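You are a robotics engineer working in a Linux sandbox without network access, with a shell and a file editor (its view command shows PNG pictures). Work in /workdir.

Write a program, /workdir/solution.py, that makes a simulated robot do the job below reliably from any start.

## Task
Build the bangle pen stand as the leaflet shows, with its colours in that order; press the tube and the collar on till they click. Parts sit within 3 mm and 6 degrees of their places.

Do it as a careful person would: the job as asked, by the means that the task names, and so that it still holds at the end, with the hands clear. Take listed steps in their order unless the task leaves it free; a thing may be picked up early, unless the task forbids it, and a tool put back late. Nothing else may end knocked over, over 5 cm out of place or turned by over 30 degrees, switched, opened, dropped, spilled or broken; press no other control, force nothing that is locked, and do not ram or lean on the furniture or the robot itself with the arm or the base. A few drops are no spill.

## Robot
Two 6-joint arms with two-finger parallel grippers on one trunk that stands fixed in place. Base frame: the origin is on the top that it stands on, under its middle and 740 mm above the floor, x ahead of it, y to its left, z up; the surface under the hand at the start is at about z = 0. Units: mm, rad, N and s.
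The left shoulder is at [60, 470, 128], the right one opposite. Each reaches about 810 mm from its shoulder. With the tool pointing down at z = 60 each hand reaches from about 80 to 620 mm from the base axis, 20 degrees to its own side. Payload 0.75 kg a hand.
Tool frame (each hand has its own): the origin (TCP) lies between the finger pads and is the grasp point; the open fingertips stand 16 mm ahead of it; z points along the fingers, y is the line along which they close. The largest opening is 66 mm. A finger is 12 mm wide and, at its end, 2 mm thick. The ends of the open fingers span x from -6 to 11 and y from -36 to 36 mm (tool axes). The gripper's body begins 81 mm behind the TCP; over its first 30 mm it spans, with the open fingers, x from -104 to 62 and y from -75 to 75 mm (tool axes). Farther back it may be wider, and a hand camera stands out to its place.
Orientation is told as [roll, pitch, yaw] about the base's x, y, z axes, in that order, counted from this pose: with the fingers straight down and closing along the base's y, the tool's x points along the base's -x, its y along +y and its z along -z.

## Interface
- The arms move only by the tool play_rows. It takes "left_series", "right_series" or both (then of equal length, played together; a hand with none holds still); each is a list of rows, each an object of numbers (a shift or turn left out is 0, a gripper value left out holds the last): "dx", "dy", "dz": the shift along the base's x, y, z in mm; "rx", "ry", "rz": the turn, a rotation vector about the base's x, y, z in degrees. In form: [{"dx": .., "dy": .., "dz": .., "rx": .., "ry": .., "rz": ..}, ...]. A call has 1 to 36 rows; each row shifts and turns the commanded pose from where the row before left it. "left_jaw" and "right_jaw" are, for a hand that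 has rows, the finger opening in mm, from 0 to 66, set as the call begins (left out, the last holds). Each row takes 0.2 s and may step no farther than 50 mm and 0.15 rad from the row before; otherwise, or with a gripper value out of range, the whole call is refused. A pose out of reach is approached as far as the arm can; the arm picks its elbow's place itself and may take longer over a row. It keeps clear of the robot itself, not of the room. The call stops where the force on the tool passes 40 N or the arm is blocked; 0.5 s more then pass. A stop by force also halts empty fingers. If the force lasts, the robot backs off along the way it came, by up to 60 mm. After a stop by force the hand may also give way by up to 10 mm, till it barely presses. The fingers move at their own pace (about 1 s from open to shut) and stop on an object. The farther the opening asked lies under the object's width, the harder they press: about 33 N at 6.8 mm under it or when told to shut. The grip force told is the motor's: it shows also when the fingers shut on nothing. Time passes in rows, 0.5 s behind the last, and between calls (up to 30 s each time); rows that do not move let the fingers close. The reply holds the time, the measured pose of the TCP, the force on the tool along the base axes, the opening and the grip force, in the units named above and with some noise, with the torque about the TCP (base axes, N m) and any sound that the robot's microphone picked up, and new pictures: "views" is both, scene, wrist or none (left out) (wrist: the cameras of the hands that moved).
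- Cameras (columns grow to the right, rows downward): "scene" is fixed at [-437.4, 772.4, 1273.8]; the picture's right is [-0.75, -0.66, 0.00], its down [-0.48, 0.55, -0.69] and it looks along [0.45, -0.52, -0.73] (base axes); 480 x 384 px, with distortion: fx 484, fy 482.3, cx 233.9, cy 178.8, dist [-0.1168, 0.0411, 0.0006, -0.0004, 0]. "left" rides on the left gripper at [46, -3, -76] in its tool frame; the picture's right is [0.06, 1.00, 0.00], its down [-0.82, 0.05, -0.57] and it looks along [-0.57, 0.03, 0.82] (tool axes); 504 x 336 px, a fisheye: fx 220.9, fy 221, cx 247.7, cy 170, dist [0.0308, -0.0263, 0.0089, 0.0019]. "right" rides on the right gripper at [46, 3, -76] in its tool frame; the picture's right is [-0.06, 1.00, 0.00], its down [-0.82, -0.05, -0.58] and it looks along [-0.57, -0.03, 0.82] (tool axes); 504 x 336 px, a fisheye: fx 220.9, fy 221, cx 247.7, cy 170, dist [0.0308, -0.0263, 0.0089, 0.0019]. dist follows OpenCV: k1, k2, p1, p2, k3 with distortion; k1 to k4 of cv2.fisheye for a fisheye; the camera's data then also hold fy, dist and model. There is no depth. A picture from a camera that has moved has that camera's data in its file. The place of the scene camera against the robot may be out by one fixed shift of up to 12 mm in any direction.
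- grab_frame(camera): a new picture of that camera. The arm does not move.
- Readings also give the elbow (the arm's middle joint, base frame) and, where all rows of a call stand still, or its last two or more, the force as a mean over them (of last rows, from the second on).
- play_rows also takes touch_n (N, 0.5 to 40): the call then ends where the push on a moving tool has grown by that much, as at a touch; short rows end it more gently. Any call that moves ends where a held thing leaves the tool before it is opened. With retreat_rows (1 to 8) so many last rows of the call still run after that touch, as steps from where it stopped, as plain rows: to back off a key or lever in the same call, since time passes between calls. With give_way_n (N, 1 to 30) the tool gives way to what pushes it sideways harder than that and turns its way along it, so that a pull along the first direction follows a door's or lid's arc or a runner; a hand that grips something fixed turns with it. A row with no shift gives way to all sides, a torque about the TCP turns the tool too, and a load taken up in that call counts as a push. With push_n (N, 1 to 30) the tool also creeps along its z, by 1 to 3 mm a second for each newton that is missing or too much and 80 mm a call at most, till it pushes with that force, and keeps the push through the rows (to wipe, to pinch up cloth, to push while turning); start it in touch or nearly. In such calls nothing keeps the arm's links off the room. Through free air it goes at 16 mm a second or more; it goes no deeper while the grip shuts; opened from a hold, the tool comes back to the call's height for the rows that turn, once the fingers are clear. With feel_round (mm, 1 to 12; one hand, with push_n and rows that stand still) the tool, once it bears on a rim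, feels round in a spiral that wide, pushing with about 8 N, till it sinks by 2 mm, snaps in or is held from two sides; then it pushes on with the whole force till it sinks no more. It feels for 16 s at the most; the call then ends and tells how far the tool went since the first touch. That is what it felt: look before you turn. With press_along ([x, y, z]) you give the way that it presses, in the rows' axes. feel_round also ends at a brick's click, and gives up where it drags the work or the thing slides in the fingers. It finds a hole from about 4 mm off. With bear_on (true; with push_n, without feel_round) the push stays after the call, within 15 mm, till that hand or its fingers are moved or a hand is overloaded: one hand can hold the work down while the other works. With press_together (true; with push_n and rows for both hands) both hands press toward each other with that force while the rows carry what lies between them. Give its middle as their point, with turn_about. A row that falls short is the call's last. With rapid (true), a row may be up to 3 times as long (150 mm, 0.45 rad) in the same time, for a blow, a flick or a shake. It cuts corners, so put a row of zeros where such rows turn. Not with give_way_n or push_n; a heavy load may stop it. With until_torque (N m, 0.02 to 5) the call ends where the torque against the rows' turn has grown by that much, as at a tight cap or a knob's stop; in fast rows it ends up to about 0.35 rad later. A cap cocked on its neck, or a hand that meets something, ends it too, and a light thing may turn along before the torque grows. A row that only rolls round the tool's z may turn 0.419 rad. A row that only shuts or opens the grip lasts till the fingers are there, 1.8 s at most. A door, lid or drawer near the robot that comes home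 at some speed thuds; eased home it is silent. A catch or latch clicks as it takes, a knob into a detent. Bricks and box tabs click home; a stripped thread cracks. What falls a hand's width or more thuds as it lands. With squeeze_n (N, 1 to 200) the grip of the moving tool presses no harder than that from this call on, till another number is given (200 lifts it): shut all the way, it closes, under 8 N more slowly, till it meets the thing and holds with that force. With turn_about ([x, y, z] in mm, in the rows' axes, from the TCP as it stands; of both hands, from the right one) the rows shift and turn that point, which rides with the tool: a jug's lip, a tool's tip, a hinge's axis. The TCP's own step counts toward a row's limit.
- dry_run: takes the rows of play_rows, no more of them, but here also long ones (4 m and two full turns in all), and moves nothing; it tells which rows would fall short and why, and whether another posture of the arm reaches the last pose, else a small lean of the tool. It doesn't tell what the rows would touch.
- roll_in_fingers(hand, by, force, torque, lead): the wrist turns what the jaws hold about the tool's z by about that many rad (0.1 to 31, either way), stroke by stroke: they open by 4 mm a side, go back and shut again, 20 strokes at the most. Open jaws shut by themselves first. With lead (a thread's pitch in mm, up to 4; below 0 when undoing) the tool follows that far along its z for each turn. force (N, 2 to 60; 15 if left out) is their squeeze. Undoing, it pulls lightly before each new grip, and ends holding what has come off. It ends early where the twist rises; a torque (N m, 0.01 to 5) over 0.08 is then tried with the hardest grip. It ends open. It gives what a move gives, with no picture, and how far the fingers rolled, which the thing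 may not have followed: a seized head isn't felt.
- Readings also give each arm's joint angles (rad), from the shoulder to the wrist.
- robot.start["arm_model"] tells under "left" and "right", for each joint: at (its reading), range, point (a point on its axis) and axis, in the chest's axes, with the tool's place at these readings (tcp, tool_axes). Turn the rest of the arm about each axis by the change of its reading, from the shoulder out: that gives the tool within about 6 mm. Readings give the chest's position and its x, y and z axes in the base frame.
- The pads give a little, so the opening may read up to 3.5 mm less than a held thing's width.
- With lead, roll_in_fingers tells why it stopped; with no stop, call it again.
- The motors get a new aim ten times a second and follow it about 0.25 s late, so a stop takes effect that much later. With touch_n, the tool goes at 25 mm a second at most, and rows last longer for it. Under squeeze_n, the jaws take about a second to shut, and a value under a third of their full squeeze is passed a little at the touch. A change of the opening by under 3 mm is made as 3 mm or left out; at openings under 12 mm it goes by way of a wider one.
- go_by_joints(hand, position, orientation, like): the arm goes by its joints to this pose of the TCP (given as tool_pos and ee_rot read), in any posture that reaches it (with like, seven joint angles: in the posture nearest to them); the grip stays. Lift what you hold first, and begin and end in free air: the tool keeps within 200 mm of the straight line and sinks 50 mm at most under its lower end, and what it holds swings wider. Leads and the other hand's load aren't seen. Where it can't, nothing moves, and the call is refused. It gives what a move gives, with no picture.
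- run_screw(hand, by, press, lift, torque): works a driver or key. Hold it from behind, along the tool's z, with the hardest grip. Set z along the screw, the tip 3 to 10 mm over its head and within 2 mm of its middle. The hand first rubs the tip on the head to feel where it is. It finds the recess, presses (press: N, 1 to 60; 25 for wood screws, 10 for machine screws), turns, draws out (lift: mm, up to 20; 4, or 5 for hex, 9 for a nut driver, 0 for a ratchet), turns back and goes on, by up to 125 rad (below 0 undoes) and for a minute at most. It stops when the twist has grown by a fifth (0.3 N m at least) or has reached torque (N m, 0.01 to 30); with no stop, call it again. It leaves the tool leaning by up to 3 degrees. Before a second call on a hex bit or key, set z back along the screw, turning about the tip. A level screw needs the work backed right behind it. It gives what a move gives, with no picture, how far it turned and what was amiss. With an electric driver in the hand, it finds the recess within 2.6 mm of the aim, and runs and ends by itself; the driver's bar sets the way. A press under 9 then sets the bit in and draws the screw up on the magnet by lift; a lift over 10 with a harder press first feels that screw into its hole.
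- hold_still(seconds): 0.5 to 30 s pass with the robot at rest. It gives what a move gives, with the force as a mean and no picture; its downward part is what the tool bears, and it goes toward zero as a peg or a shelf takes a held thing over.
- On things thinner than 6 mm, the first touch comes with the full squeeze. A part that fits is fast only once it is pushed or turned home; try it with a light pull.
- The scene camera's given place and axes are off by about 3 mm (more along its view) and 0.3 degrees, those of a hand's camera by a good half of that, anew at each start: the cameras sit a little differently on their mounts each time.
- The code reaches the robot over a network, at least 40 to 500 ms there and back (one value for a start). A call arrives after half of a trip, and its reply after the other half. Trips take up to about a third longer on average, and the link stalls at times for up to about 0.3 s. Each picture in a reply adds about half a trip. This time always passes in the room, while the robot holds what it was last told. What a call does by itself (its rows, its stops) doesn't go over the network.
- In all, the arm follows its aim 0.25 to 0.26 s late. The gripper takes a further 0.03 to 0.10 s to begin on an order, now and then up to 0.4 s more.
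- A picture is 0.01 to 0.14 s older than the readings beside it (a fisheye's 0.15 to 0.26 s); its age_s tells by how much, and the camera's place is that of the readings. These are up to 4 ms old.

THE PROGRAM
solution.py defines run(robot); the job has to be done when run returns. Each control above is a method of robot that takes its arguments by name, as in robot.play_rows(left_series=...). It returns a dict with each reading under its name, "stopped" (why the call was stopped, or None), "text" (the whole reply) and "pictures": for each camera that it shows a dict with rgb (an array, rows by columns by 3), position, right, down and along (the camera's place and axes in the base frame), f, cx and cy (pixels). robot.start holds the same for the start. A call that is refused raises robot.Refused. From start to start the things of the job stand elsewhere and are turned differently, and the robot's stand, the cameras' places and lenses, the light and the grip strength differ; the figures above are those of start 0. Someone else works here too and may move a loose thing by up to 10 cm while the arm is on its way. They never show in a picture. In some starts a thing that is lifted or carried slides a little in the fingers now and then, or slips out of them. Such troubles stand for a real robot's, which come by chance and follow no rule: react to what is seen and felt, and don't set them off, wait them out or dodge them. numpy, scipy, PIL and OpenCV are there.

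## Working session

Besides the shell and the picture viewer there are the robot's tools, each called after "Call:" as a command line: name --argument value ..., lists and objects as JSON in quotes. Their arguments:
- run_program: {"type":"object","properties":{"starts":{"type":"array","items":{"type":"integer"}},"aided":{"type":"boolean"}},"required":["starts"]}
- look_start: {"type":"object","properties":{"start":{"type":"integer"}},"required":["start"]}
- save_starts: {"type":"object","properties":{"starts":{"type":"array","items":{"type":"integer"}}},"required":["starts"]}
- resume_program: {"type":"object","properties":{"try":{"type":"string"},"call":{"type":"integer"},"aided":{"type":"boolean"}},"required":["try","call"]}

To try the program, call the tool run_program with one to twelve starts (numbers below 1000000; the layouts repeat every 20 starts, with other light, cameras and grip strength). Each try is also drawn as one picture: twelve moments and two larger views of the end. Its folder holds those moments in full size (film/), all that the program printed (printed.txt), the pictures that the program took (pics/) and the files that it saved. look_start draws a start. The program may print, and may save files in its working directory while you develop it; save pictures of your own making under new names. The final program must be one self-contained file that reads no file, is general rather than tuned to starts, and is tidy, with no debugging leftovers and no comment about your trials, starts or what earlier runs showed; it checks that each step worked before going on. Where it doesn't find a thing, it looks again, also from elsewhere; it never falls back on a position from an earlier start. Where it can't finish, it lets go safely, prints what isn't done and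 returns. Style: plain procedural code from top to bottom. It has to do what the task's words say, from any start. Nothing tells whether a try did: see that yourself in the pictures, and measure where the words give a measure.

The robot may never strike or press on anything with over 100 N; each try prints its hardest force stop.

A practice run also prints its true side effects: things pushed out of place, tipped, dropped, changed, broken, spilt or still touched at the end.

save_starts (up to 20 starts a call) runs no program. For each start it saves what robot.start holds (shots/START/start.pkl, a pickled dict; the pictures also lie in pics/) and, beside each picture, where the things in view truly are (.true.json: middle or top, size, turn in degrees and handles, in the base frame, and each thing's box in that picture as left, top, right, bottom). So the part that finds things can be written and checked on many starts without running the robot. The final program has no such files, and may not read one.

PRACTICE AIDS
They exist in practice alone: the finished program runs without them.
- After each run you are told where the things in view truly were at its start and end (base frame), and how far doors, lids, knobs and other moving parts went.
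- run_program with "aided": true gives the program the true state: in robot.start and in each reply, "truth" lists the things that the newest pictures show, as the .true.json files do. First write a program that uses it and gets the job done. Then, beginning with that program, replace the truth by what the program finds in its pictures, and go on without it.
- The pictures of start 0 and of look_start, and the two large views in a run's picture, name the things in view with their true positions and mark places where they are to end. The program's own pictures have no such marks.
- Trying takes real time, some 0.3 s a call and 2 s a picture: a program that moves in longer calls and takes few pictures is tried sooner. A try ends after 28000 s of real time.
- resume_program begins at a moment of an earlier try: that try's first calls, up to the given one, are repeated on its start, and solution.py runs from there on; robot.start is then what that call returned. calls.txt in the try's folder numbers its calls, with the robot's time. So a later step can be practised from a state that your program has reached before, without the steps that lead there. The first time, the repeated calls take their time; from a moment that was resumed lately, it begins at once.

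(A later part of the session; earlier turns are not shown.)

Call:
run_program --starts '[127,128,129,130,131,132]' --aided true

```text
start 127: the program ran to its end; ended at 717 s after 354 calls; force stops 0; side effects: none; picture: runs/028_start127/film.png
truly, at the start (base frame, mm): red silk bangle middle [323.0, 149.0, 20.0], turned -14.0 degrees; yellow silk bangle middle [230.0, -181.0, 20.0], turned -172.0 degrees; green silk bangle middle [467.0, -191.0, 20.0], turned -74.0 degrees; blue silk bangle middle [208.0, 63.0, 20.0], turned -132.0 degrees; pink silk bangle middle [211.0, -295.0, 20.0], turned -28.0 degrees; card divider middle [403.0, -94.0, 58.0], turned 2.0 degrees; card tube middle [420.0, 7.0, 37.0], turned -172.0 degrees; pearl collar middle [456.0, -284.0, 18.0], turned 97.0 degrees; purple silk bangle middle [413.0, 140.0, 20.0], turned -90.0 degrees; round foot middle [303.0, -60.0, 25.0], turned -90.0 degrees; cream work board middle [343.0, -60.0, 10.0], turned -90.0 degrees; pen stand leaflet middle [614.0, -142.0, 133.0], turned -90.0 degrees
truly, at the end (base frame, mm): red silk bangle middle [303.0, -59.0, 36.0], turned -35.0 degrees; yellow silk bangle middle [304.0, -60.0, 51.0], turned -160.0 degrees; green silk bangle middle [303.0, -61.0, 66.0], turned 178.0 degrees; blue silk bangle middle [303.0, -61.0, 81.0], turned -142.0 degrees; pink silk bangle middle [303.0, -61.0, 96.0], turned -21.0 degrees; card divider middle [304.0, -61.0, 84.0], turned -1.0 degrees; card tube middle [303.0, -60.0, 70.0], turned -35.0 degrees; pearl collar middle [303.0, -60.0, 110.0], turned 106.0 degrees; purple silk bangle middle [413.0, 140.0, 20.0], turned -90.0 degrees; thin bangle middle [258.0, 620.0, 18.0], turned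 -90.0 degrees; thin bangle middle [356.0, 620.0, 18.0], turned -90.0 degrees; bangle rest middle [258.0, 620.0, 8.0], turned -90.0 degrees; thin bangle middle [160.0, 620.0, 18.0], turned -90.0 degrees; round foot middle [303.0, -60.0, 25.0], turned -90.0 degrees; cream work board middle [343.0, -60.0, 10.0], turned -90.0 degrees; pen stand leaflet middle [614.0, -142.0, 133.0], turned -90.0 degrees
END calls 354 t 717.3 built 9 MB 301 cpu 48

start 128: the program ran to its end; ended at 666 s after 350 calls; force stops 0; side effects: none; picture: runs/028_start128/film.png
truly, at the start (base frame, mm): red silk bangle middle [285.0, 227.0, 20.0], turned -171.0 degrees; yellow silk bangle middle [117.0, -67.0, 8.0], turned -80.0 degrees; green silk bangle middle [288.0, -69.0, 20.0], turned -6.0 degrees; blue silk bangle middle [136.0, 24.0, 15.0], turned -116.0 degrees; pink silk bangle middle [153.0, -232.0, 15.0], turned -178.0 degrees; card divider middle [373.0, 53.0, 58.0], turned -145.0 degrees; card tube middle [327.0, 137.0, 37.0], turned 141.0 degrees; pearl collar middle [268.0, -173.0, 18.0], turned 144.0 degrees; purple silk bangle middle [363.0, 240.0, 20.0], turned -90.0 degrees; round foot middle [253.0, 40.0, 25.0], turned -90.0 degrees; cream work board middle [293.0, 40.0, 10.0], turned -90.0 degrees; pen stand leaflet middle [564.0, 67.0, 133.0], turned -92.0 degrees
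truly, at the end (base frame, mm): red silk bangle middle [251.0, 41.0, 36.0], turned 161.0 degrees; yellow silk bangle middle [251.0, 41.0, 51.0], turned -108.0 degrees; green silk bangle middle [252.0, 41.0, 66.0], turned -6.0 degrees; blue silk bangle middle [251.0, 41.0, 81.0], turned -167.0 degrees; pink silk bangle middle [252.0, 41.0, 96.0], turned -104.0 degrees; card divider middle [251.0, 41.0, 84.0], turned 179.0 degrees; card tube middle [252.0, 41.0, 70.0], turned 65.0 degrees; pearl collar middle [252.0, 41.0, 110.0], turned -80.0 degrees; purple silk bangle middle [363.0, 240.0, 20.0], turned -90.0 degrees; round foot middle [252.0, 41.0, 25.0], turned -89.0 degrees; cream work board middle [293.0, 40.0, 10.0], turned -90.0 degrees; pen stand leaflet middle [564.0, 67.0, 133.0], turned -92.0 degrees
END calls 350 t 665.7 built 9 MB 301 cpu 50

start 129: the program ran to its end; ended at 650 s after 346 calls; force stops 0; side effects: none; picture: runs/028_start129/film.png
truly, at the start (base frame, mm): red silk bangle middle [260.0, 226.0, 20.0], turned 93.0 degrees; yellow silk bangle middle [140.0, -23.0, 16.0], turned -118.0 degrees; green silk bangle middle [250.0, -70.0, 20.0], turned 105.0 degrees; blue silk bangle middle [164.0, 304.0, 17.0], turned 123.0 degrees; pink silk bangle middle [208.0, -246.0, 18.0], turned 39.0 degrees; card divider middle [279.0, 135.0, 58.0], turned 103.0 degrees; card tube middle [388.0, 113.0, 37.0], turned 166.0 degrees; pearl collar middle [404.0, -10.0, 18.0], turned 178.0 degrees; purple silk bangle middle [363.0, 240.0, 20.0], turned -90.0 degrees; round foot middle [253.0, 40.0, 25.0], turned -90.0 degrees; cream work board middle [293.0, 40.0, 10.0], turned -90.0 degrees; pen stand leaflet middle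 [572.0, 81.0, 133.0], turned -88.0 degrees
truly, at the end (base frame, mm): red silk bangle middle [251.0, 40.0, 36.0], turned -36.0 degrees; yellow silk bangle middle [253.0, 39.0, 51.0], turned -101.0 degrees; green silk bangle middle [253.0, 39.0, 66.0], turned 127.0 degrees; blue silk bangle middle [253.0, 40.0, 81.0], turned 132.0 degrees; pink silk bangle middle [252.0, 40.0, 96.0], turned 39.0 degrees; card divider middle [253.0, 39.0, 84.0], turned 88.0 degrees; card tube middle [252.0, 39.0, 70.0], turned -171.0 degrees; pearl collar middle [252.0, 39.0, 110.0], turned 167.0 degrees; purple silk bangle middle [363.0, 240.0, 20.0], turned -90.0 degrees; round foot middle [252.0, 39.0, 25.0], turned -89.0 degrees; cream work board middle [293.0, 40.0, 10.0], turned -90.0 degrees; pen stand leaflet middle [572.0, 81.0, 133.0], turned -88.0 degrees; thin bangle middle [306.0, 720.0, 18.0], turned -90.0 degrees; thin bangle middle [208.0, 720.0, 18.0], turned -90.0 degrees; bangle rest middle [208.0, 720.0, 8.0], turned -90.0 degrees
END calls 346 t 650.2 built 9 MB 300 cpu 49

start 130: the program ran to its end; ended at 682 s after 362 calls; force stops 0; side effects: none; picture: runs/028_start130/film.png
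truly, at the start (base frame, mm): red silk bangle middle [319.0, 163.0, 20.0], turned -153.0 degrees; yellow silk bangle middle [198.0, -253.0, 18.0], turned -119.0 degrees; green silk bangle middle [353.0, -205.0, 20.0], turned -90.0 degrees; blue silk bangle middle [187.0, 82.0, 15.0], turned 132.0 degrees; pink silk bangle middle [283.0, -280.0, 20.0], turned -90.0 degrees; card divider middle [400.0, -106.0, 58.0], turned 62.0 degrees; card tube middle [388.0, 61.0, 37.0], turned -157.0 degrees; pearl collar middle [432.0, -219.0, 18.0], turned 169.0 degrees; purple silk bangle middle [413.0, 140.0, 20.0], turned -90.0 degrees; round foot middle [303.0, -60.0, 25.0], turned -90.0 degrees; cream work board middle [343.0, -60.0, 10.0], turned -90.0 degrees; pen stand leaflet middle [616.0, -85.0, 133.0], turned -91.0 degrees
truly, at the end (base frame, mm): red silk bangle middle [304.0, -60.0, 36.0], turned -171.0 degrees; yellow silk bangle middle [303.0, -59.0, 51.0], turned -170.0 degrees; green silk bangle middle [302.0, -59.0, 66.0], turned -60.0 degrees; blue silk bangle middle [302.0, -59.0, 81.0], turned 103.0 degrees; pink silk bangle middle [303.0, -59.0, 96.0], turned -80.0 degrees; card divider middle [303.0, -59.0, 84.0], turned 91.0 degrees; card tube middle [303.0, -59.0, 70.0], turned 72.0 degrees; pearl collar middle [303.0, -59.0, 110.0], turned -161.0 degrees; purple silk bangle middle [413.0, 140.0, 20.0], turned -90.0 degrees; thin bangle middle [258.0, 620.0, 18.0], turned -90.0 degrees; thin bangle middle [356.0, 620.0, 18.0], turned -90.0 degrees; bangle rest middle [258.0, 620.0, 8.0], turned -90.0 degrees; thin bangle middle [160.0, 620.0, 18.0], turned -90.0 degrees; round foot middle [303.0, -59.0, 25.0], turned -90.0 degrees; cream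 work board middle [343.0, -60.0, 10.0], turned -90.0 degrees; hanging ring middle [308.0, 725.0, 4.0], turned -90.0 degrees
END calls 362 t 681.5 built 9 MB 301 cpu 37

start 131: the program ran to its end; ended at 684 s after 344 calls; force stops 0; side effects: none; picture: runs/028_start131/film.png
truly, at the start (base frame, mm): red silk bangle middle [331.0, 153.0, 20.0], turned 94.0 degrees; yellow silk bangle middle [174.0, -202.0, 14.0], turned 160.0 degrees; green silk bangle middle [353.0, -155.0, 20.0], turned -90.0 degrees; blue silk bangle middle [196.0, 183.0, 17.0], turned 36.0 degrees; pink silk bangle middle [268.0, -189.0, 20.0], turned -77.0 degrees; card divider middle [418.0, -24.0, 58.0], turned -33.0 degrees; card tube middle [471.0, 60.0, 37.0], turned -24.0 degrees; pearl collar middle [439.0, -195.0, 18.0], turned -73.0 degrees; round foot middle [303.0, -10.0, 25.0], turned -90.0 degrees; purple silk bangle middle [413.0, 190.0, 20.0], turned -90.0 degrees; cream work board middle [343.0, -10.0, 10.0], turned -90.0 degrees; pen stand leaflet middle [622.0, -26.0, 133.0], turned -89.0 degrees
truly, at the end (base frame, mm): red silk bangle middle [302.0, -9.0, 36.0], turned 74.0 degrees; yellow silk bangle middle [302.0, -9.0, 51.0], turned 142.0 degrees; green silk bangle middle [302.0, -9.0, 66.0], turned -71.0 degrees; blue silk bangle middle [302.0, -9.0, 81.0], turned 74.0 degrees; pink silk bangle middle [303.0, -9.0, 96.0], turned -68.0 degrees; card divider middle [303.0, -9.0, 84.0], turned 0.0 degrees; card tube middle [303.0, -9.0, 70.0], turned 6.0 degrees; pearl collar middle [303.0, -9.0, 110.0], turned -43.0 degrees; purple silk bangle middle [413.0, 190.0, 20.0], turned -90.0 degrees; thin bangle middle [258.0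, 670.0, 18.0], turned -90.0 degrees; thin bangle middle [356.0, 670.0, 18.0], turned -90.0 degrees; bangle rest middle [258.0, 670.0, 8.0], turned -90.0 degrees; thin bangle middle [160.0, 670.0, 18.0], turned -90.0 degrees; round foot middle [303.0, -9.0, 25.0], turned -93.0 degrees; cream work board middle [343.0, -10.0, 10.0], turned -90.0 degrees
END calls 344 t 683.5 built 9 MB 300 cpu 45

start 132: the program ran to its end; ended at 648 s after 344 calls; force stops 0; side effects: none; picture: runs/028_start132/film.png
truly, at the start (base frame, mm): red silk bangle middle [303.0, 260.0, 20.0], turned -90.0 degrees; yellow silk bangle middle [169.0, 7.0, 8.0], turned -168.0 degrees; green silk bangle middle [317.0, -80.0, 20.0], turned -89.0 degrees; blue silk bangle middle [198.0, 121.0, 18.0], turned 100.0 degrees; pink silk bangle middle [190.0, -155.0, 16.0], turned 140.0 degrees; card divider middle [333.0, 151.0, 58.0], turned 125.0 degrees; card tube middle [468.0, 165.0, 37.0], turned -162.0 degrees; pearl collar middle [461.0, -123.0, 18.0], turned -19.0 degrees; round foot middle [303.0, 40.0, 25.0], turned -90.0 degrees; cream work board middle [343.0, 40.0, 10.0], turned -90.0 degrees; purple silk bangle middle [413.0, 240.0, 20.0], turned -90.0 degrees; pen stand leaflet middle [623.0, 68.0, 133.0], turned -93.0 degrees
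truly, at the end (base frame, mm): red silk bangle middle [303.0, 42.0, 36.0], turned -111.0 degrees; yellow silk bangle middle [303.0, 42.0, 51.0], turned 173.0 degrees; green silk bangle middle [304.0, 42.0, 66.0], turned -76.0 degrees; blue silk bangle middle [303.0, 41.0, 81.0], turned 130.0 degrees; pink silk bangle middle [304.0, 41.0, 96.0], turned 112.0 degrees; card divider middle [303.0, 42.0, 84.0], turned 91.0 degrees; card tube middle [303.0, 42.0, 70.0], turned 17.0 degrees; pearl collar middle [303.0, 42.0, 110.0], turned 0.0 degrees; purple silk bangle middle [413.0, 240.0, 20.0], turned -90.0 degrees; round foot middle [303.0, 42.0, 25.0], turned -89.0 degrees; cream work board middle [343.0, 40.0, 10.0], turned -90.0 degrees
END calls 344 t 647.6 built 9 MB 300 cpu 55
```

```bash
cd /workdir && ls && ls src dev && wc -l src/*.py && ls runs 2>/dev/null | tail -20
```

```text
dev
m.png
m2.png
pics
runs
shots
solution.py
src
start0
dev:
a10.py
a13.py
a14.py
a15.py
c1.py
c2.py
c3.py
c4.py
c5.py
cam0.py
cams_004_start0.pkl
cams_004_start16.pkl
cams_004_start8.pkl
cams_005_start0.pkl
cams_all.pkl
col.py
collect.py
dbg.py
exp2.py
exp3.py
exp4.py
exp5.py
exp6.py
exp7.py
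exp8.py
h1.py
h2.py
kin.py
lag.py
lib.py
montage.py
plot.py
res.sh
s1.py
s10.py
s11.py
s12.py
s13.py
s14.py
s15.py
s16.py
s17.py
s18.py
s19.py
s2.py
s20.py
s21.py
s22.py
s3.py
s4.py
s5.py
s6.py
s7.py
s8.py
s9.py
sheet.py
slides.py
sm.py
sv.py
t1.py
t2.py
t3.py
t4.py
t5.py
t6.py
vis.py
vis2.py

src:
p0_head.py
p1_camera.py
p2_shapes.py
p3_find.py
p4_motion.py
p5_plan.py
p6_steps.py
p7_handle.py
p8_run.py
  126 src/p0_head.py
  109 src/p1_camera.py
  166 src/p2_shapes.py
  299 src/p3_find.py
  183 src/p4_motion.py
  244 src/p5_plan.py
  114 src/p6_steps.py
  189 src/p7_handle.py
   65 src/p8_run.py
 1495 total
023_start120
023_start121
024_start134
024_start135
024_start137
024_start139
025_start135
026_start135
027_start122
027_start123
027_start124
027_start125
027_start126
027_start127
028_start127
028_start128
028_start129
028_start130
028_start131
028_start132
```

```bash
cd /workdir && cat src/p0*.py src/p1*.py src/p2*.py
```

```text
"""Builds the bangle pen stand: tube onto the foot, five bangles, divider, pearl collar.

The hand cameras find the parts. The same pictures calibrate the arms, whose readings are some degrees off.
All lengths are in mm and all angles in rad. A pose is (position, matrix of axes) in the base frame.
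"""
import itertools
from types import SimpleNamespace

import cv2
import numpy as np
from scipy.spatial.transform import Rotation

BANGLES = ['red', 'yellow', 'green', 'blue', 'pink']  # the leaflet's order, from the bottom up
SPARE = 'purple'
SIDES = {'left': 1, 'right': -1}
X, Y, Z = np.eye(3)
DOWN = np.diag([-1., 1, -1])
ORIGIN = np.zeros(3), np.eye(3)
BOARD_TOP = 12
HOVER = 50

# Heights of a part's middle: in its place, where it meets its narrow fit on the way down, and clear above the stand.
SEAT = {'tube': 70., **{name: 35.5 + 15 * k for k, name in enumerate(BANGLES)}, 'divider': 84., 'collar': 110.5}
ENTRY = {'tube': 80., **dict.fromkeys(BANGLES, 119.5), 'divider': 158., 'collar': 117.5}
ABOVE = {'tube': 102., **dict.fromkeys(BANGLES, 141.), 'divider': 177., 'collar': 152.}
# How far above a part's middle the fingertips hold it, and with what force (N). The card tube bears little.
GRIP_DEPTH = {'tube': 22, **dict.fromkeys(BANGLES, -2), 'divider': 33, 'collar': -1}
SQUEEZE = {'tube': 8, **dict.fromkeys(BANGLES, 15), 'divider': 15, 'collar': 15}


class Trouble(Exception):
    """A step has not worked."""


# ---------------------------------------------------------------- geometry

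def rot(vector):
    return cv2.Rodrigues(np.array(vector, float))[0]


def rotvec(matrix):
    return Rotation.from_matrix(matrix).as_rotvec()


def norm(vector):
    return np.linalg.norm(vector, axis=-1)


def unit(vector):
    return vector / (norm(vector)[..., None] + 1e-12)


def angle(a, b):
    return np.arccos(np.clip(unit(a) @ unit(b), -1, 1))


def swing(a, b):
    """The least turn that takes direction a to direction b."""
    axis = np.cross(a, b)
    return rot(unit(axis if norm(axis) > 1e-9 else np.cross(a, [.3, .5, .8])) * angle(a, b))


def compose(a, b):
    return a[0] + a[1] @ b[0], a[1] @ b[1]


def inverse(a):
    return -a[1].T @ a[0], a[1].T


# ---------------------------------------------------------------- arm

JOINT_LOW = np.array([-3.05, -1.81, .04, -3.05, -1.83, -3.05])
JOINT_HIGH = np.array([3.05, 1.22, 3.10, 3.05, 2.19, 3.05])
UPPER_ARM = np.array([59.5, 0, 300])
FOREARM, HAND = 300, 200


def shoulder(side):
    return np.array([60, 470 * SIDES[side], 128.])


def chain(side, q):
    """Tool pose at joint angles q, and a point on and the direction of each joint's axis."""
    s = -SIDES[side]
    base = rot(Z * s * q[0])
    fore = base @ rot(Y * (q[1] + q[2]))
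    rolled = fore @ rot(Z * s * q[3])
    tool = rolled @ rot(Y * q[4]) @ rot(Z * s * q[5])
    top = shoulder(side)
    elbow = top + base @ rot(Y * q[1]) @ UPPER_ARM
    wrist = elbow + FOREARM * fore[:, 2]
    points = np.array([top, top, elbow, wrist, wrist, wrist])
    axes = np.array([s * Z, base[:, 1], base[:, 1], s * fore[:, 2], rolled[:, 1], s * tool[:, 2]])
    return (wrist + HAND * tool[:, 2], tool), points, axes


def forward(side, q):
    return chain(side, q)[0]


def joints_for(side, pose):
    """Joint angles for a tool pose, with the elbow up and the wrist bent forward; None if out of reach."""
    s = -SIDES[side]
    wrist = pose[0] - HAND * pose[1][:, 2] - shoulder(side)
    upper, span = norm(UPPER_ARM), norm(wrist)
    if not 60 < span < upper + FOREARM:
        return None
    heading = np.arctan2(wrist[1], wrist[0])
    slope = np.arctan2(np.hypot(wrist[0], wrist[1]), wrist[2])
    lean = slope - np.arccos((upper ** 2 + span ** 2 - FOREARM ** 2) / (2 * upper * span))
    pitch = slope + np.arccos((FOREARM ** 2 + span ** 2 - upper ** 2) / (2 * FOREARM * span))
    lean -= np.arctan2(UPPER_ARM[0], UPPER_ARM[2])
    m = (rot(Z * heading) @ rot(Y * pitch)).T @ pose[1]
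    return np.array([s * heading, lean, pitch - lean, s * np.arctan2(m[1, 2], m[0, 2]),
                     np.arccos(np.clip(m[2, 2], -1, 1)), s * np.arctan2(m[2, 1], -m[2, 0])])


def read_pose(reply, side):
    turn = Rotation.from_euler('xyz', reply[side + '_ee_rot']).as_matrix()
    return np.array(reply[side + '_tool_pos'], float), turn @ DOWN


def aim(heading, lean=0., roll=0.):
    """Tool axes with the fingers leaning from straight down toward a heading, rolled about themselves."""
    return rot(Z * heading) @ rot(-Y * lean) @ rot(Z * roll) @ DOWN


# ---------------------------------------------------------------- pictures

# Hue, its spread and least saturation.
COLOURS = {'red': (358, 11, .42), 'yellow': (44, 9, .58), 'green': (132, 22, .3), 'blue': (228, 16, .35),
           'pink': (328, 13, .3), 'purple': (276, 18, .3), 'divider': (178, 16, .3), 'collar': (34, 14, .25),
           'foot': (20, 14, .3), 'tube': (30, 12, .25)}
# What a finger hides from its camera, and three of its edges; y counts from the finger's pad.
FINGER_OUTLINE = np.array([(12, 60, -75), (22, 30, -56), (25, 28, -43), (7, 36, -16), (6.5, 1, 18), (5.5, -1.2, 18),
                           (-6, -1.2, 18), (-31, 5, -49), (-31, 5, -56), (-16, 4, -66), (-16, 4, -85)])
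FINGER_EDGES = np.array([[(14.44, 14.91, -14), (8.33, 2.19, 16)], [(5.38, 0, 16), (-4, 0, 16)],
                         [(-1.35, -.05, 16), (-21.8, 5.67, -40)]])


def project(lens, points):
    """Pixels of points given in the frame of a fisheye camera."""
    k = lens['dist']
    radius = np.hypot(points[..., 0], points[..., 1]) + 1e-9
    t = np.minimum(np.arctan2(radius, points[..., 2]), 1.5)
    s = t * t
    scale = t * (1 + s * (k[0] + s * (k[1] + s * (k[2] + s * k[3])))) / radius
    return np.stack([lens['cx'] + lens['f'] * scale * points[..., 0],
                     lens['cy'] + lens['fy'] * scale * points[..., 1]], -1)


def pixels(pic, points):
    return project(pic['lens'], (points - pic['pose'][0]) @ pic['pose'][1])


def sample(image, uv):
    flat = uv.reshape(-1, uv.shape[-2], 2).astype(np.float32)
    values = cv2.remap(image, flat[..., 0], flat[..., 1], cv2.INTER_LINEAR, borderValue=0)
    return values.reshape(uv.shape[:-1] + image.shape[2:])


def ramp(value, low, high):
    return np.clip((value - low) / (high - low), 0, 1).astype(np.float32)


def read_picture(w, side, reply):
    """A hand camera's picture, with the joint angles, the camera's mount and the pixels that show the scene."""
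    raw = reply['pictures'][side]
    tool = read_pose(reply, side)
    u, _, v = np.linalg.svd(np.array([raw['right'], raw['down'], raw['along']]).T)
    pic = {'side': side, 'lens': {key: raw[key] for key in ('f', 'fy', 'cx', 'cy', 'dist')},
           'mount': compose(inverse(tool), (np.array(raw['position'], float), u @ v)),
           'q': joints_for(side, tool), 'opening': reply[side + '_width'], 'rgb': raw['rgb'].astype(np.float32)}
    rows, cols = raw['rgb'].shape[:2]
    free = np.zeros((rows, cols), np.float32)
    cv2.circle(free, (int(raw['cx']), int(raw['cy'])), 242, 1, -1)
    free[:2] = free[-14:] = free[:, :2] = free[:, -2:] = 0
    outline = np.linspace(FINGER_OUTLINE[:-1], FINGER_OUTLINE[1:], 8, axis=1).reshape(-1, 3)
    for sign in (1, -1):
        points = (outline + Y * pic['opening'] / 2) * [1, sign, 1]
        uv = project(pic['lens'], (points - pic['mount'][0] - w.arms[side].camera_shift) @ pic['mount'][1])
        border = cols / 2 + sign * cols
        polygon = np.vstack([uv, (uv[-1, 0], 2 * rows), (border, 2 * rows), (border, uv[0, 1])])
        cv2.fillPoly(free, [polygon.round().astype(np.int32)], 0)
    high, low = pic['rgb'].max(2), pic['rgb'].min(2)
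    pale = pic['rgb'][(free > 0) & (high - low < .27 * high) & (high > 90) & (high < 250)]
    white = np.median(pale / pale.mean(1, keepdims=True), 0) if len(pale) > 300 else np.ones(3, np.float32)
    smooth = cv2.GaussianBlur(pic['rgb'], (0, 0), .6)
    unclipped = smooth * (1 + .25 * ramp(smooth, 248, 255) * ramp(smooth[..., 1:2], 230, 210))
    hue, saturation, value = cv2.split(cv2.cvtColor(unclipped / white, cv2.COLOR_RGB2HSV))
    pic['hue'], pic['saturation'] = (hue / 2).round().astype(np.uint8), saturation * ramp(value, 15, 30)
    pic['free'], pic['maps'], pic['sightings'] = free, {}, []
    pic['pose'] = camera_pose(w, pic)
    return pic


def darkness(rgb):
    return -np.log(rgb.mean(2) + 10)


def colour_map(pic, name):
    """How much each pixel has the colour of a part, from 0 to 1."""
    if name not in pic['maps']:
        hue, spread, least = COLOURS[name]
        away = ((2 * np.arange(256, dtype=np.float32) - hue + 180) % 360 - 180) / spread
        likeness = np.exp(-.5 * np.minimum(away ** 4, 30))
        pic['maps'][name] = cv2.LUT(pic['hue'], likeness) * ramp(pic['saturation'], least - .1, least + .1)
    return pic['maps'][name]


def edge_pixels(lens, points, tangents, outward):
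    """Pixels of edge points (camera frame) and the edge's outward normals in the picture."""
    uv = project(lens, points)
    normals = unit(project(lens, points + .1 * tangents) - uv)[:, ::-1] * [1, -1]
    return uv, normals * np.sign(((project(lens, points + .1 * outward) - uv) * normals).sum(1))[:, None]


def seek_edges(rgb, free, inner, uv, normals, reach, floor):
    """Seeks along each normal for a sharp edge with the map `inner` on its inner side.

    Gives the offset, a score, and whether the place is in view. An edge without that colour scores up to `floor`.
    """
    steps = np.arange(-reach - 2.5, reach + 2.6, .5)
    lines = uv[:, None] + steps[None, :, None] * normals[:, None]
    profile, clear, colour = sample(rgb, lines), sample(free, lines) > .99, sample(inner, lines)
    slope = norm(profile[:, 2:] - profile[:, :-2])
    peaks = (slope[:, 4:-4] >= slope[:, 3:-5]) & (slope[:, 4:-4] > slope[:, 5:-3])
    agrees = np.maximum(np.maximum(colour[:, 2:-8], colour[:, 3:-7]) - colour[:, 10:], np.reshape(floor, (-1, 1)))
    score = ramp(slope[:, 4:-4], 2, 22) * peaks * agrees * clear[:, :-10] * clear[:, 10:]
    score = score * np.exp(-.5 * (steps[5:-5] / reach) ** 2)
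    i, k = np.arange(len(uv)), score.argmax(1)
    a, b, c = slope[i, k + 3], slope[i, k + 4], slope[i, k + 5]
    offset = steps[k + 5] + np.clip(.25 * (a - c) / np.minimum(a - 2 * b + c, -1e-6), -.5, .5)
    return offset, score[i, k], clear[:, len(steps) // 2 - 4] & clear[:, len(steps) // 2 + 4]


# ---------------------------------------------------------------- shapes of the parts, and their fit to pictures

def circle(radius, height, count=48):
    a = (np.arange(count) + .5) * 2 * np.pi / count
    return np.c_[radius * np.cos(a), radius * np.sin(a), np.full(count, height)], np.c_[-np.sin(a), np.cos(a), 0 * a]


def turned_shape(profile, rims=None, barrel=None, marks=()):
    """A solid of revolution with a profile of (radius, height) points.

    `rims` are the corners that make its outline, `barrel` is a plain side (radius, from, to) and
    `marks` are circles (radius, height, way) where the part's colour ends toward that way along the axis.
    """
    profile = np.array(profile, float)
    grid = np.zeros((1800, 600), np.uint8)
    cv2.fillPoly(grid, [np.round((profile + [0, 60]) * 160).astype(np.int32)], 1, shift=4)

    def inside(points):
        radius = np.minimum(np.hypot(points[..., 0], points[..., 1]) * 10 + .5, 599).astype(int)
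        return grid[np.clip(points[..., 2] * 10 + 600.5, 0, 1799).astype(int), radius] > 0

    circles = [circle(*corner) for corner in (profile if rims is None else rims)]
    sections = np.stack([circle(*corner, 24)[0] for corner in profile], 1)
    return {'points': np.vstack([c[0] for c in circles]), 'tangents': np.vstack([c[1] for c in circles]),
            'inside': inside, 'size': norm(profile).max(), 'barrel': barrel, 'marks': marks,
            'pieces': np.hstack([sections, np.roll(sections, 1, 0)])}


def divider_shape(lowest=-50):
    """A cross of four vanes that are narrower at the top, with its edges above some height."""
    corners = np.array([(2, -46), (21.2, -46), (21.2, 24), (12, 24), (12, 46), (2, 46)])
    points, tangents = [], []
    for a, b in zip(corners, corners[1:]):
        for r, z in np.linspace(a, b, int(norm(b - a) / 6) + 4)[1:-1]:
            for quarter, face in itertools.product(range(4), (1, -1)) if z > lowest else ():
                turn = rot(Z * quarter * np.pi / 2)
                points.append(turn @ [r, face, z])
                tangents.append(turn @ unit(np.array([b[0] - a[0], 0, b[1] - a[1]])))

    def inside(p):
        x, y, z = abs(p[..., 0]), abs(p[..., 1]), p[..., 2]
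        return (np.minimum(x, y) < 1) & (abs(z) < 46) & (np.maximum(x, y) < np.where(z < 24, 21.2, 12))

    vane = np.array([(r, face, z) for r, z in corners for face in (1, -1)])
    return {'points': np.array(points), 'tangents': np.array(tangents), 'inside': inside, 'size': 52,
            'barrel': None, 'marks': (), 'pieces': np.array([vane @ rot(Z * k * np.pi / 2) for k in range(4)])}


FOOT_RIMS = [(50, -12.7), (50, -2.3), (46.3, 2.3)]
SHAPES = dict.fromkeys(BANGLES + [SPARE], turned_shape([(26, -6.6), (28.9, -6.6), (28.9, 6.6), (26, 6.6)]))
COLLAR_RIMS = [(29.4, -5), (29.4, 5.3), (19.3, 5.3), (19.3, 2.4)]
SHAPES['collar'] = turned_shape(COLLAR_RIMS + [(24.5, 2.4), (24.5, -5)], rims=COLLAR_RIMS)
SHAPES['foot'] = turned_shape([(0, -13)] + FOOT_RIMS + [(22, 2.5), (22, 11), (20, 13), (0, 13)], rims=FOOT_RIMS)
SHAPES['tube'] = turned_shape([(22.5, -42), (24.5, -42), (24.5, 42), (22.5, 42)], rims=[(24.5, -42), (24.5, 42)],
                              barrel=(24.5, -38, 30), marks=[(24.5, 34, -1), (24.5, -42, 1)])
SHAPES['divider'] = divider_shape()
DIVIDER_TOP = divider_shape(20)


def outline(shape, eye):
    """Edges seen from `eye` (in the part's frame): points, tangents, outward directions, least colour scores."""
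    points, tangents = shape['points'], shape['tangents']
    floors = np.full(len(points), .15 if shape['barrel'] is None else .6)
    if shape['barrel'] is not None and np.hypot(*eye[:2]) > shape['barrel'][0] + 1:
        radius, low, high = shape['barrel']
        count = int(min(16, 2 + 36 * np.sqrt(eye[:2] @ eye[:2] - radius ** 2) / norm(eye)))
        for sign in (1, -1):
            a = np.arctan2(eye[1], eye[0]) + sign * np.arccos(radius / np.hypot(*eye[:2]))
            line = np.linspace(low, high, count)[:, None] * Z + [radius * np.cos(a), radius * np.sin(a), 0]
            points, tangents = np.vstack([points, line]), np.vstack([tangents, np.tile(Z, (count, 1))])
            floors = np.r_[floors, np.ones(count)]
    sight = unit(points - eye)
    outward = unit(np.cross(sight, tangents))
    steps = np.arange(-shape['size'], shape['size'], .7) - (points * sight).sum(1)[:, None]
    rays = points[:, None] + steps[..., None] * sight[:, None]
    hits = [shape['inside'](rays + sign * .35 * outward[:, None]).any(1) for sign in (1, -1)]
    keep = hits[0] != hits[1]
    edges = [(points[keep], tangents[keep], np.where(hits[0][:, None], -outward, outward)[keep], floors[keep])]
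    for radius, height, way in shape['marks']:
        points, tangents = circle(radius, height)
        keep = (unit(eye - points) * points * [1, 1, 0]).sum(1) > .03 * radius
        if not (keep[:, None] & (norm(points[:, None] - edges[0][0]) < .01)).any():
            edges.append((points[keep], tangents[keep], np.tile(Z * way, (keep.sum(), 1)), np.full(keep.sum(), .15)))
    if shape['barrel'] is not None and 60 < eye[2] < 180:
        points, tangents = circle(22.5, 42)
        keep = points @ unit(eye * [1, 1, 0]) > 0
        edges.append((points[keep], tangents[keep], points[keep] * [1, 1, 0] / 22.5, np.full(keep.sum(), .6)))
    return [np.concatenate(column) for column in zip(*edges)]


def fit_part(pics, name, pose, slack, reaches=(5, 3, 2), shape=None):
    """Fits a part's outline to the edges in some pictures, starting at `pose`.

    `slack` is how far the pose may be off: three shifts and three turns, along the base's axes.
    Gives the pose, the share of the outline that is in view, and the share of that which lies on edges.
    """
    position, axes = pose
    bias, weights = 0., 1 / np.r_[slack, .3] ** 2
    for reach in reaches:
        found, total, in_view = [], 1, 0
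        for pic in pics:
            local = compose(inverse(pic['pose']), (position, axes))
            points, tangents, outward, floors = outline(shape or SHAPES[name], inverse(local)[0])
            total += len(points)
            if len(points) and local[0][2] > .2 * norm(local[0]):
                uv, normals = edge_pixels(pic['lens'], points @ local[1].T + local[0], tangents @ local[1].T,
                                          outward @ local[1].T)
                offset, score, seen = seek_edges(pic['rgb'], pic['free'], colour_map(pic, name), uv, normals, reach, floors)
                in_view += seen.sum()
                k = seen & (score > .08)
                found.append((pic, points[k], (uv + offset[:, None] * normals)[k], normals[k], np.minimum(2 * score[k], 1)))
        if sum(len(item[1]) for item in found) < 14:
            return SimpleNamespace(pose=pose, view=in_view / total, match=0., count=0)
        trust = np.concatenate([item[4] for item in found])
        for _ in range(4):
            misses, slopes = [], []
            for pic, points, uv, normals, _ in found:
                arms = points @ axes.T
                along = (pixels(pic, arms + position + np.r_[[[0, 0, 0]], np.eye(3) / 100][:, None]) * normals).sum(2)
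                misses.append(along[0] - (uv * normals).sum(1) + bias)
                slope = (along[1:] - along[0]).T * 100
                slopes.append(np.c_[slope, np.cross(arms, slope), np.ones(len(arms))])
            miss, slope = np.concatenate(misses), np.vstack(slopes)
            weighted = slope.T * 4 * trust / (1 + (4 * miss / reach) ** 2)
            away = np.r_[position - pose[0], rotvec(axes @ pose[1].T), bias]
            change = -np.linalg.solve(weighted @ slope + np.diag(weights), weighted @ miss + weights * away)
            position, axes, bias = position + change[:3], rot(change[3:6]) @ axes, bias + change[6]
    count = (trust * (abs(miss) < .8)).sum()
    return SimpleNamespace(pose=(position, axes), view=in_view / total, match=count / max(in_view, 1), count=count)


def hidden(pic, parts):
    """A picture without the pixels that some parts (pairs of name and pose) cover."""
    covered = np.zeros(pic['free'].shape, np.uint8)
    for name, (position, axes) in parts:
        for uv in pixels(pic, SHAPES[name]['pieces'] @ axes.T + position):
            cv2.fillConvexPoly(covered, cv2.convexHull(uv.round().astype(np.int32)), 1)
    return dict(pic, free=pic['free'] * (1 - cv2.dilate(covered, np.ones((3, 3)))), plan=[None])


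def facing(pic, pose, radius, heights, least=.3):
    """Points on the side of a round part that is turned toward the camera."""
    points = np.vstack([circle(radius, height)[0] for height in heights])
    eye = compose(inverse(pose), pic['pose'])[0]
    return points[(unit(eye - points) * points * [1, 1, 0]).sum(1) > least * radius] @ pose[1].T + pose[0]


def seen_at(pic, image, points):
    """The values of an image at those of some points that the picture shows."""
    uv = pixels(pic, np.vstack([points, pic['pose'][0]]))[None]
    return sample(image, uv)[0, :-1][sample(pic['free'], uv)[0, :-1] > .99]


def tube_likeness(pic, pose):
    """Whether a picture shows the brown band, the pale barrel and the brown inside where a pose puts them."""
    places = [facing(pic, pose, 24.5, (-34, -20, -5), .05), facing(pic, pose, 24.5, (37, 39), .05)]
    places += [np.vstack([circle(radius, end, 12)[0] for radius in (8, 16)]) @ pose[1].T + pose[0] for end in (-42, 42)
               if unit(compose(inverse(pose), pic['pose'])[0] - end * Z)[2] * np.sign(end) > .25]
    colours = [seen_at(pic, pic['rgb'], points) for points in places]
    if min(len(colour) for colour in colours[:2]) < 4:
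        return .5
    barrel, *browns = (np.median(colour, 0) + 1 for colour in colours if len(colour) > 3)
    warmth = min(np.log(brown[0] / brown[2] * barrel[2] / barrel[0]) for brown in browns)
    return ramp(warmth, .1, .33) * ramp(browns[0][0] / barrel[0], .35, .6)
```

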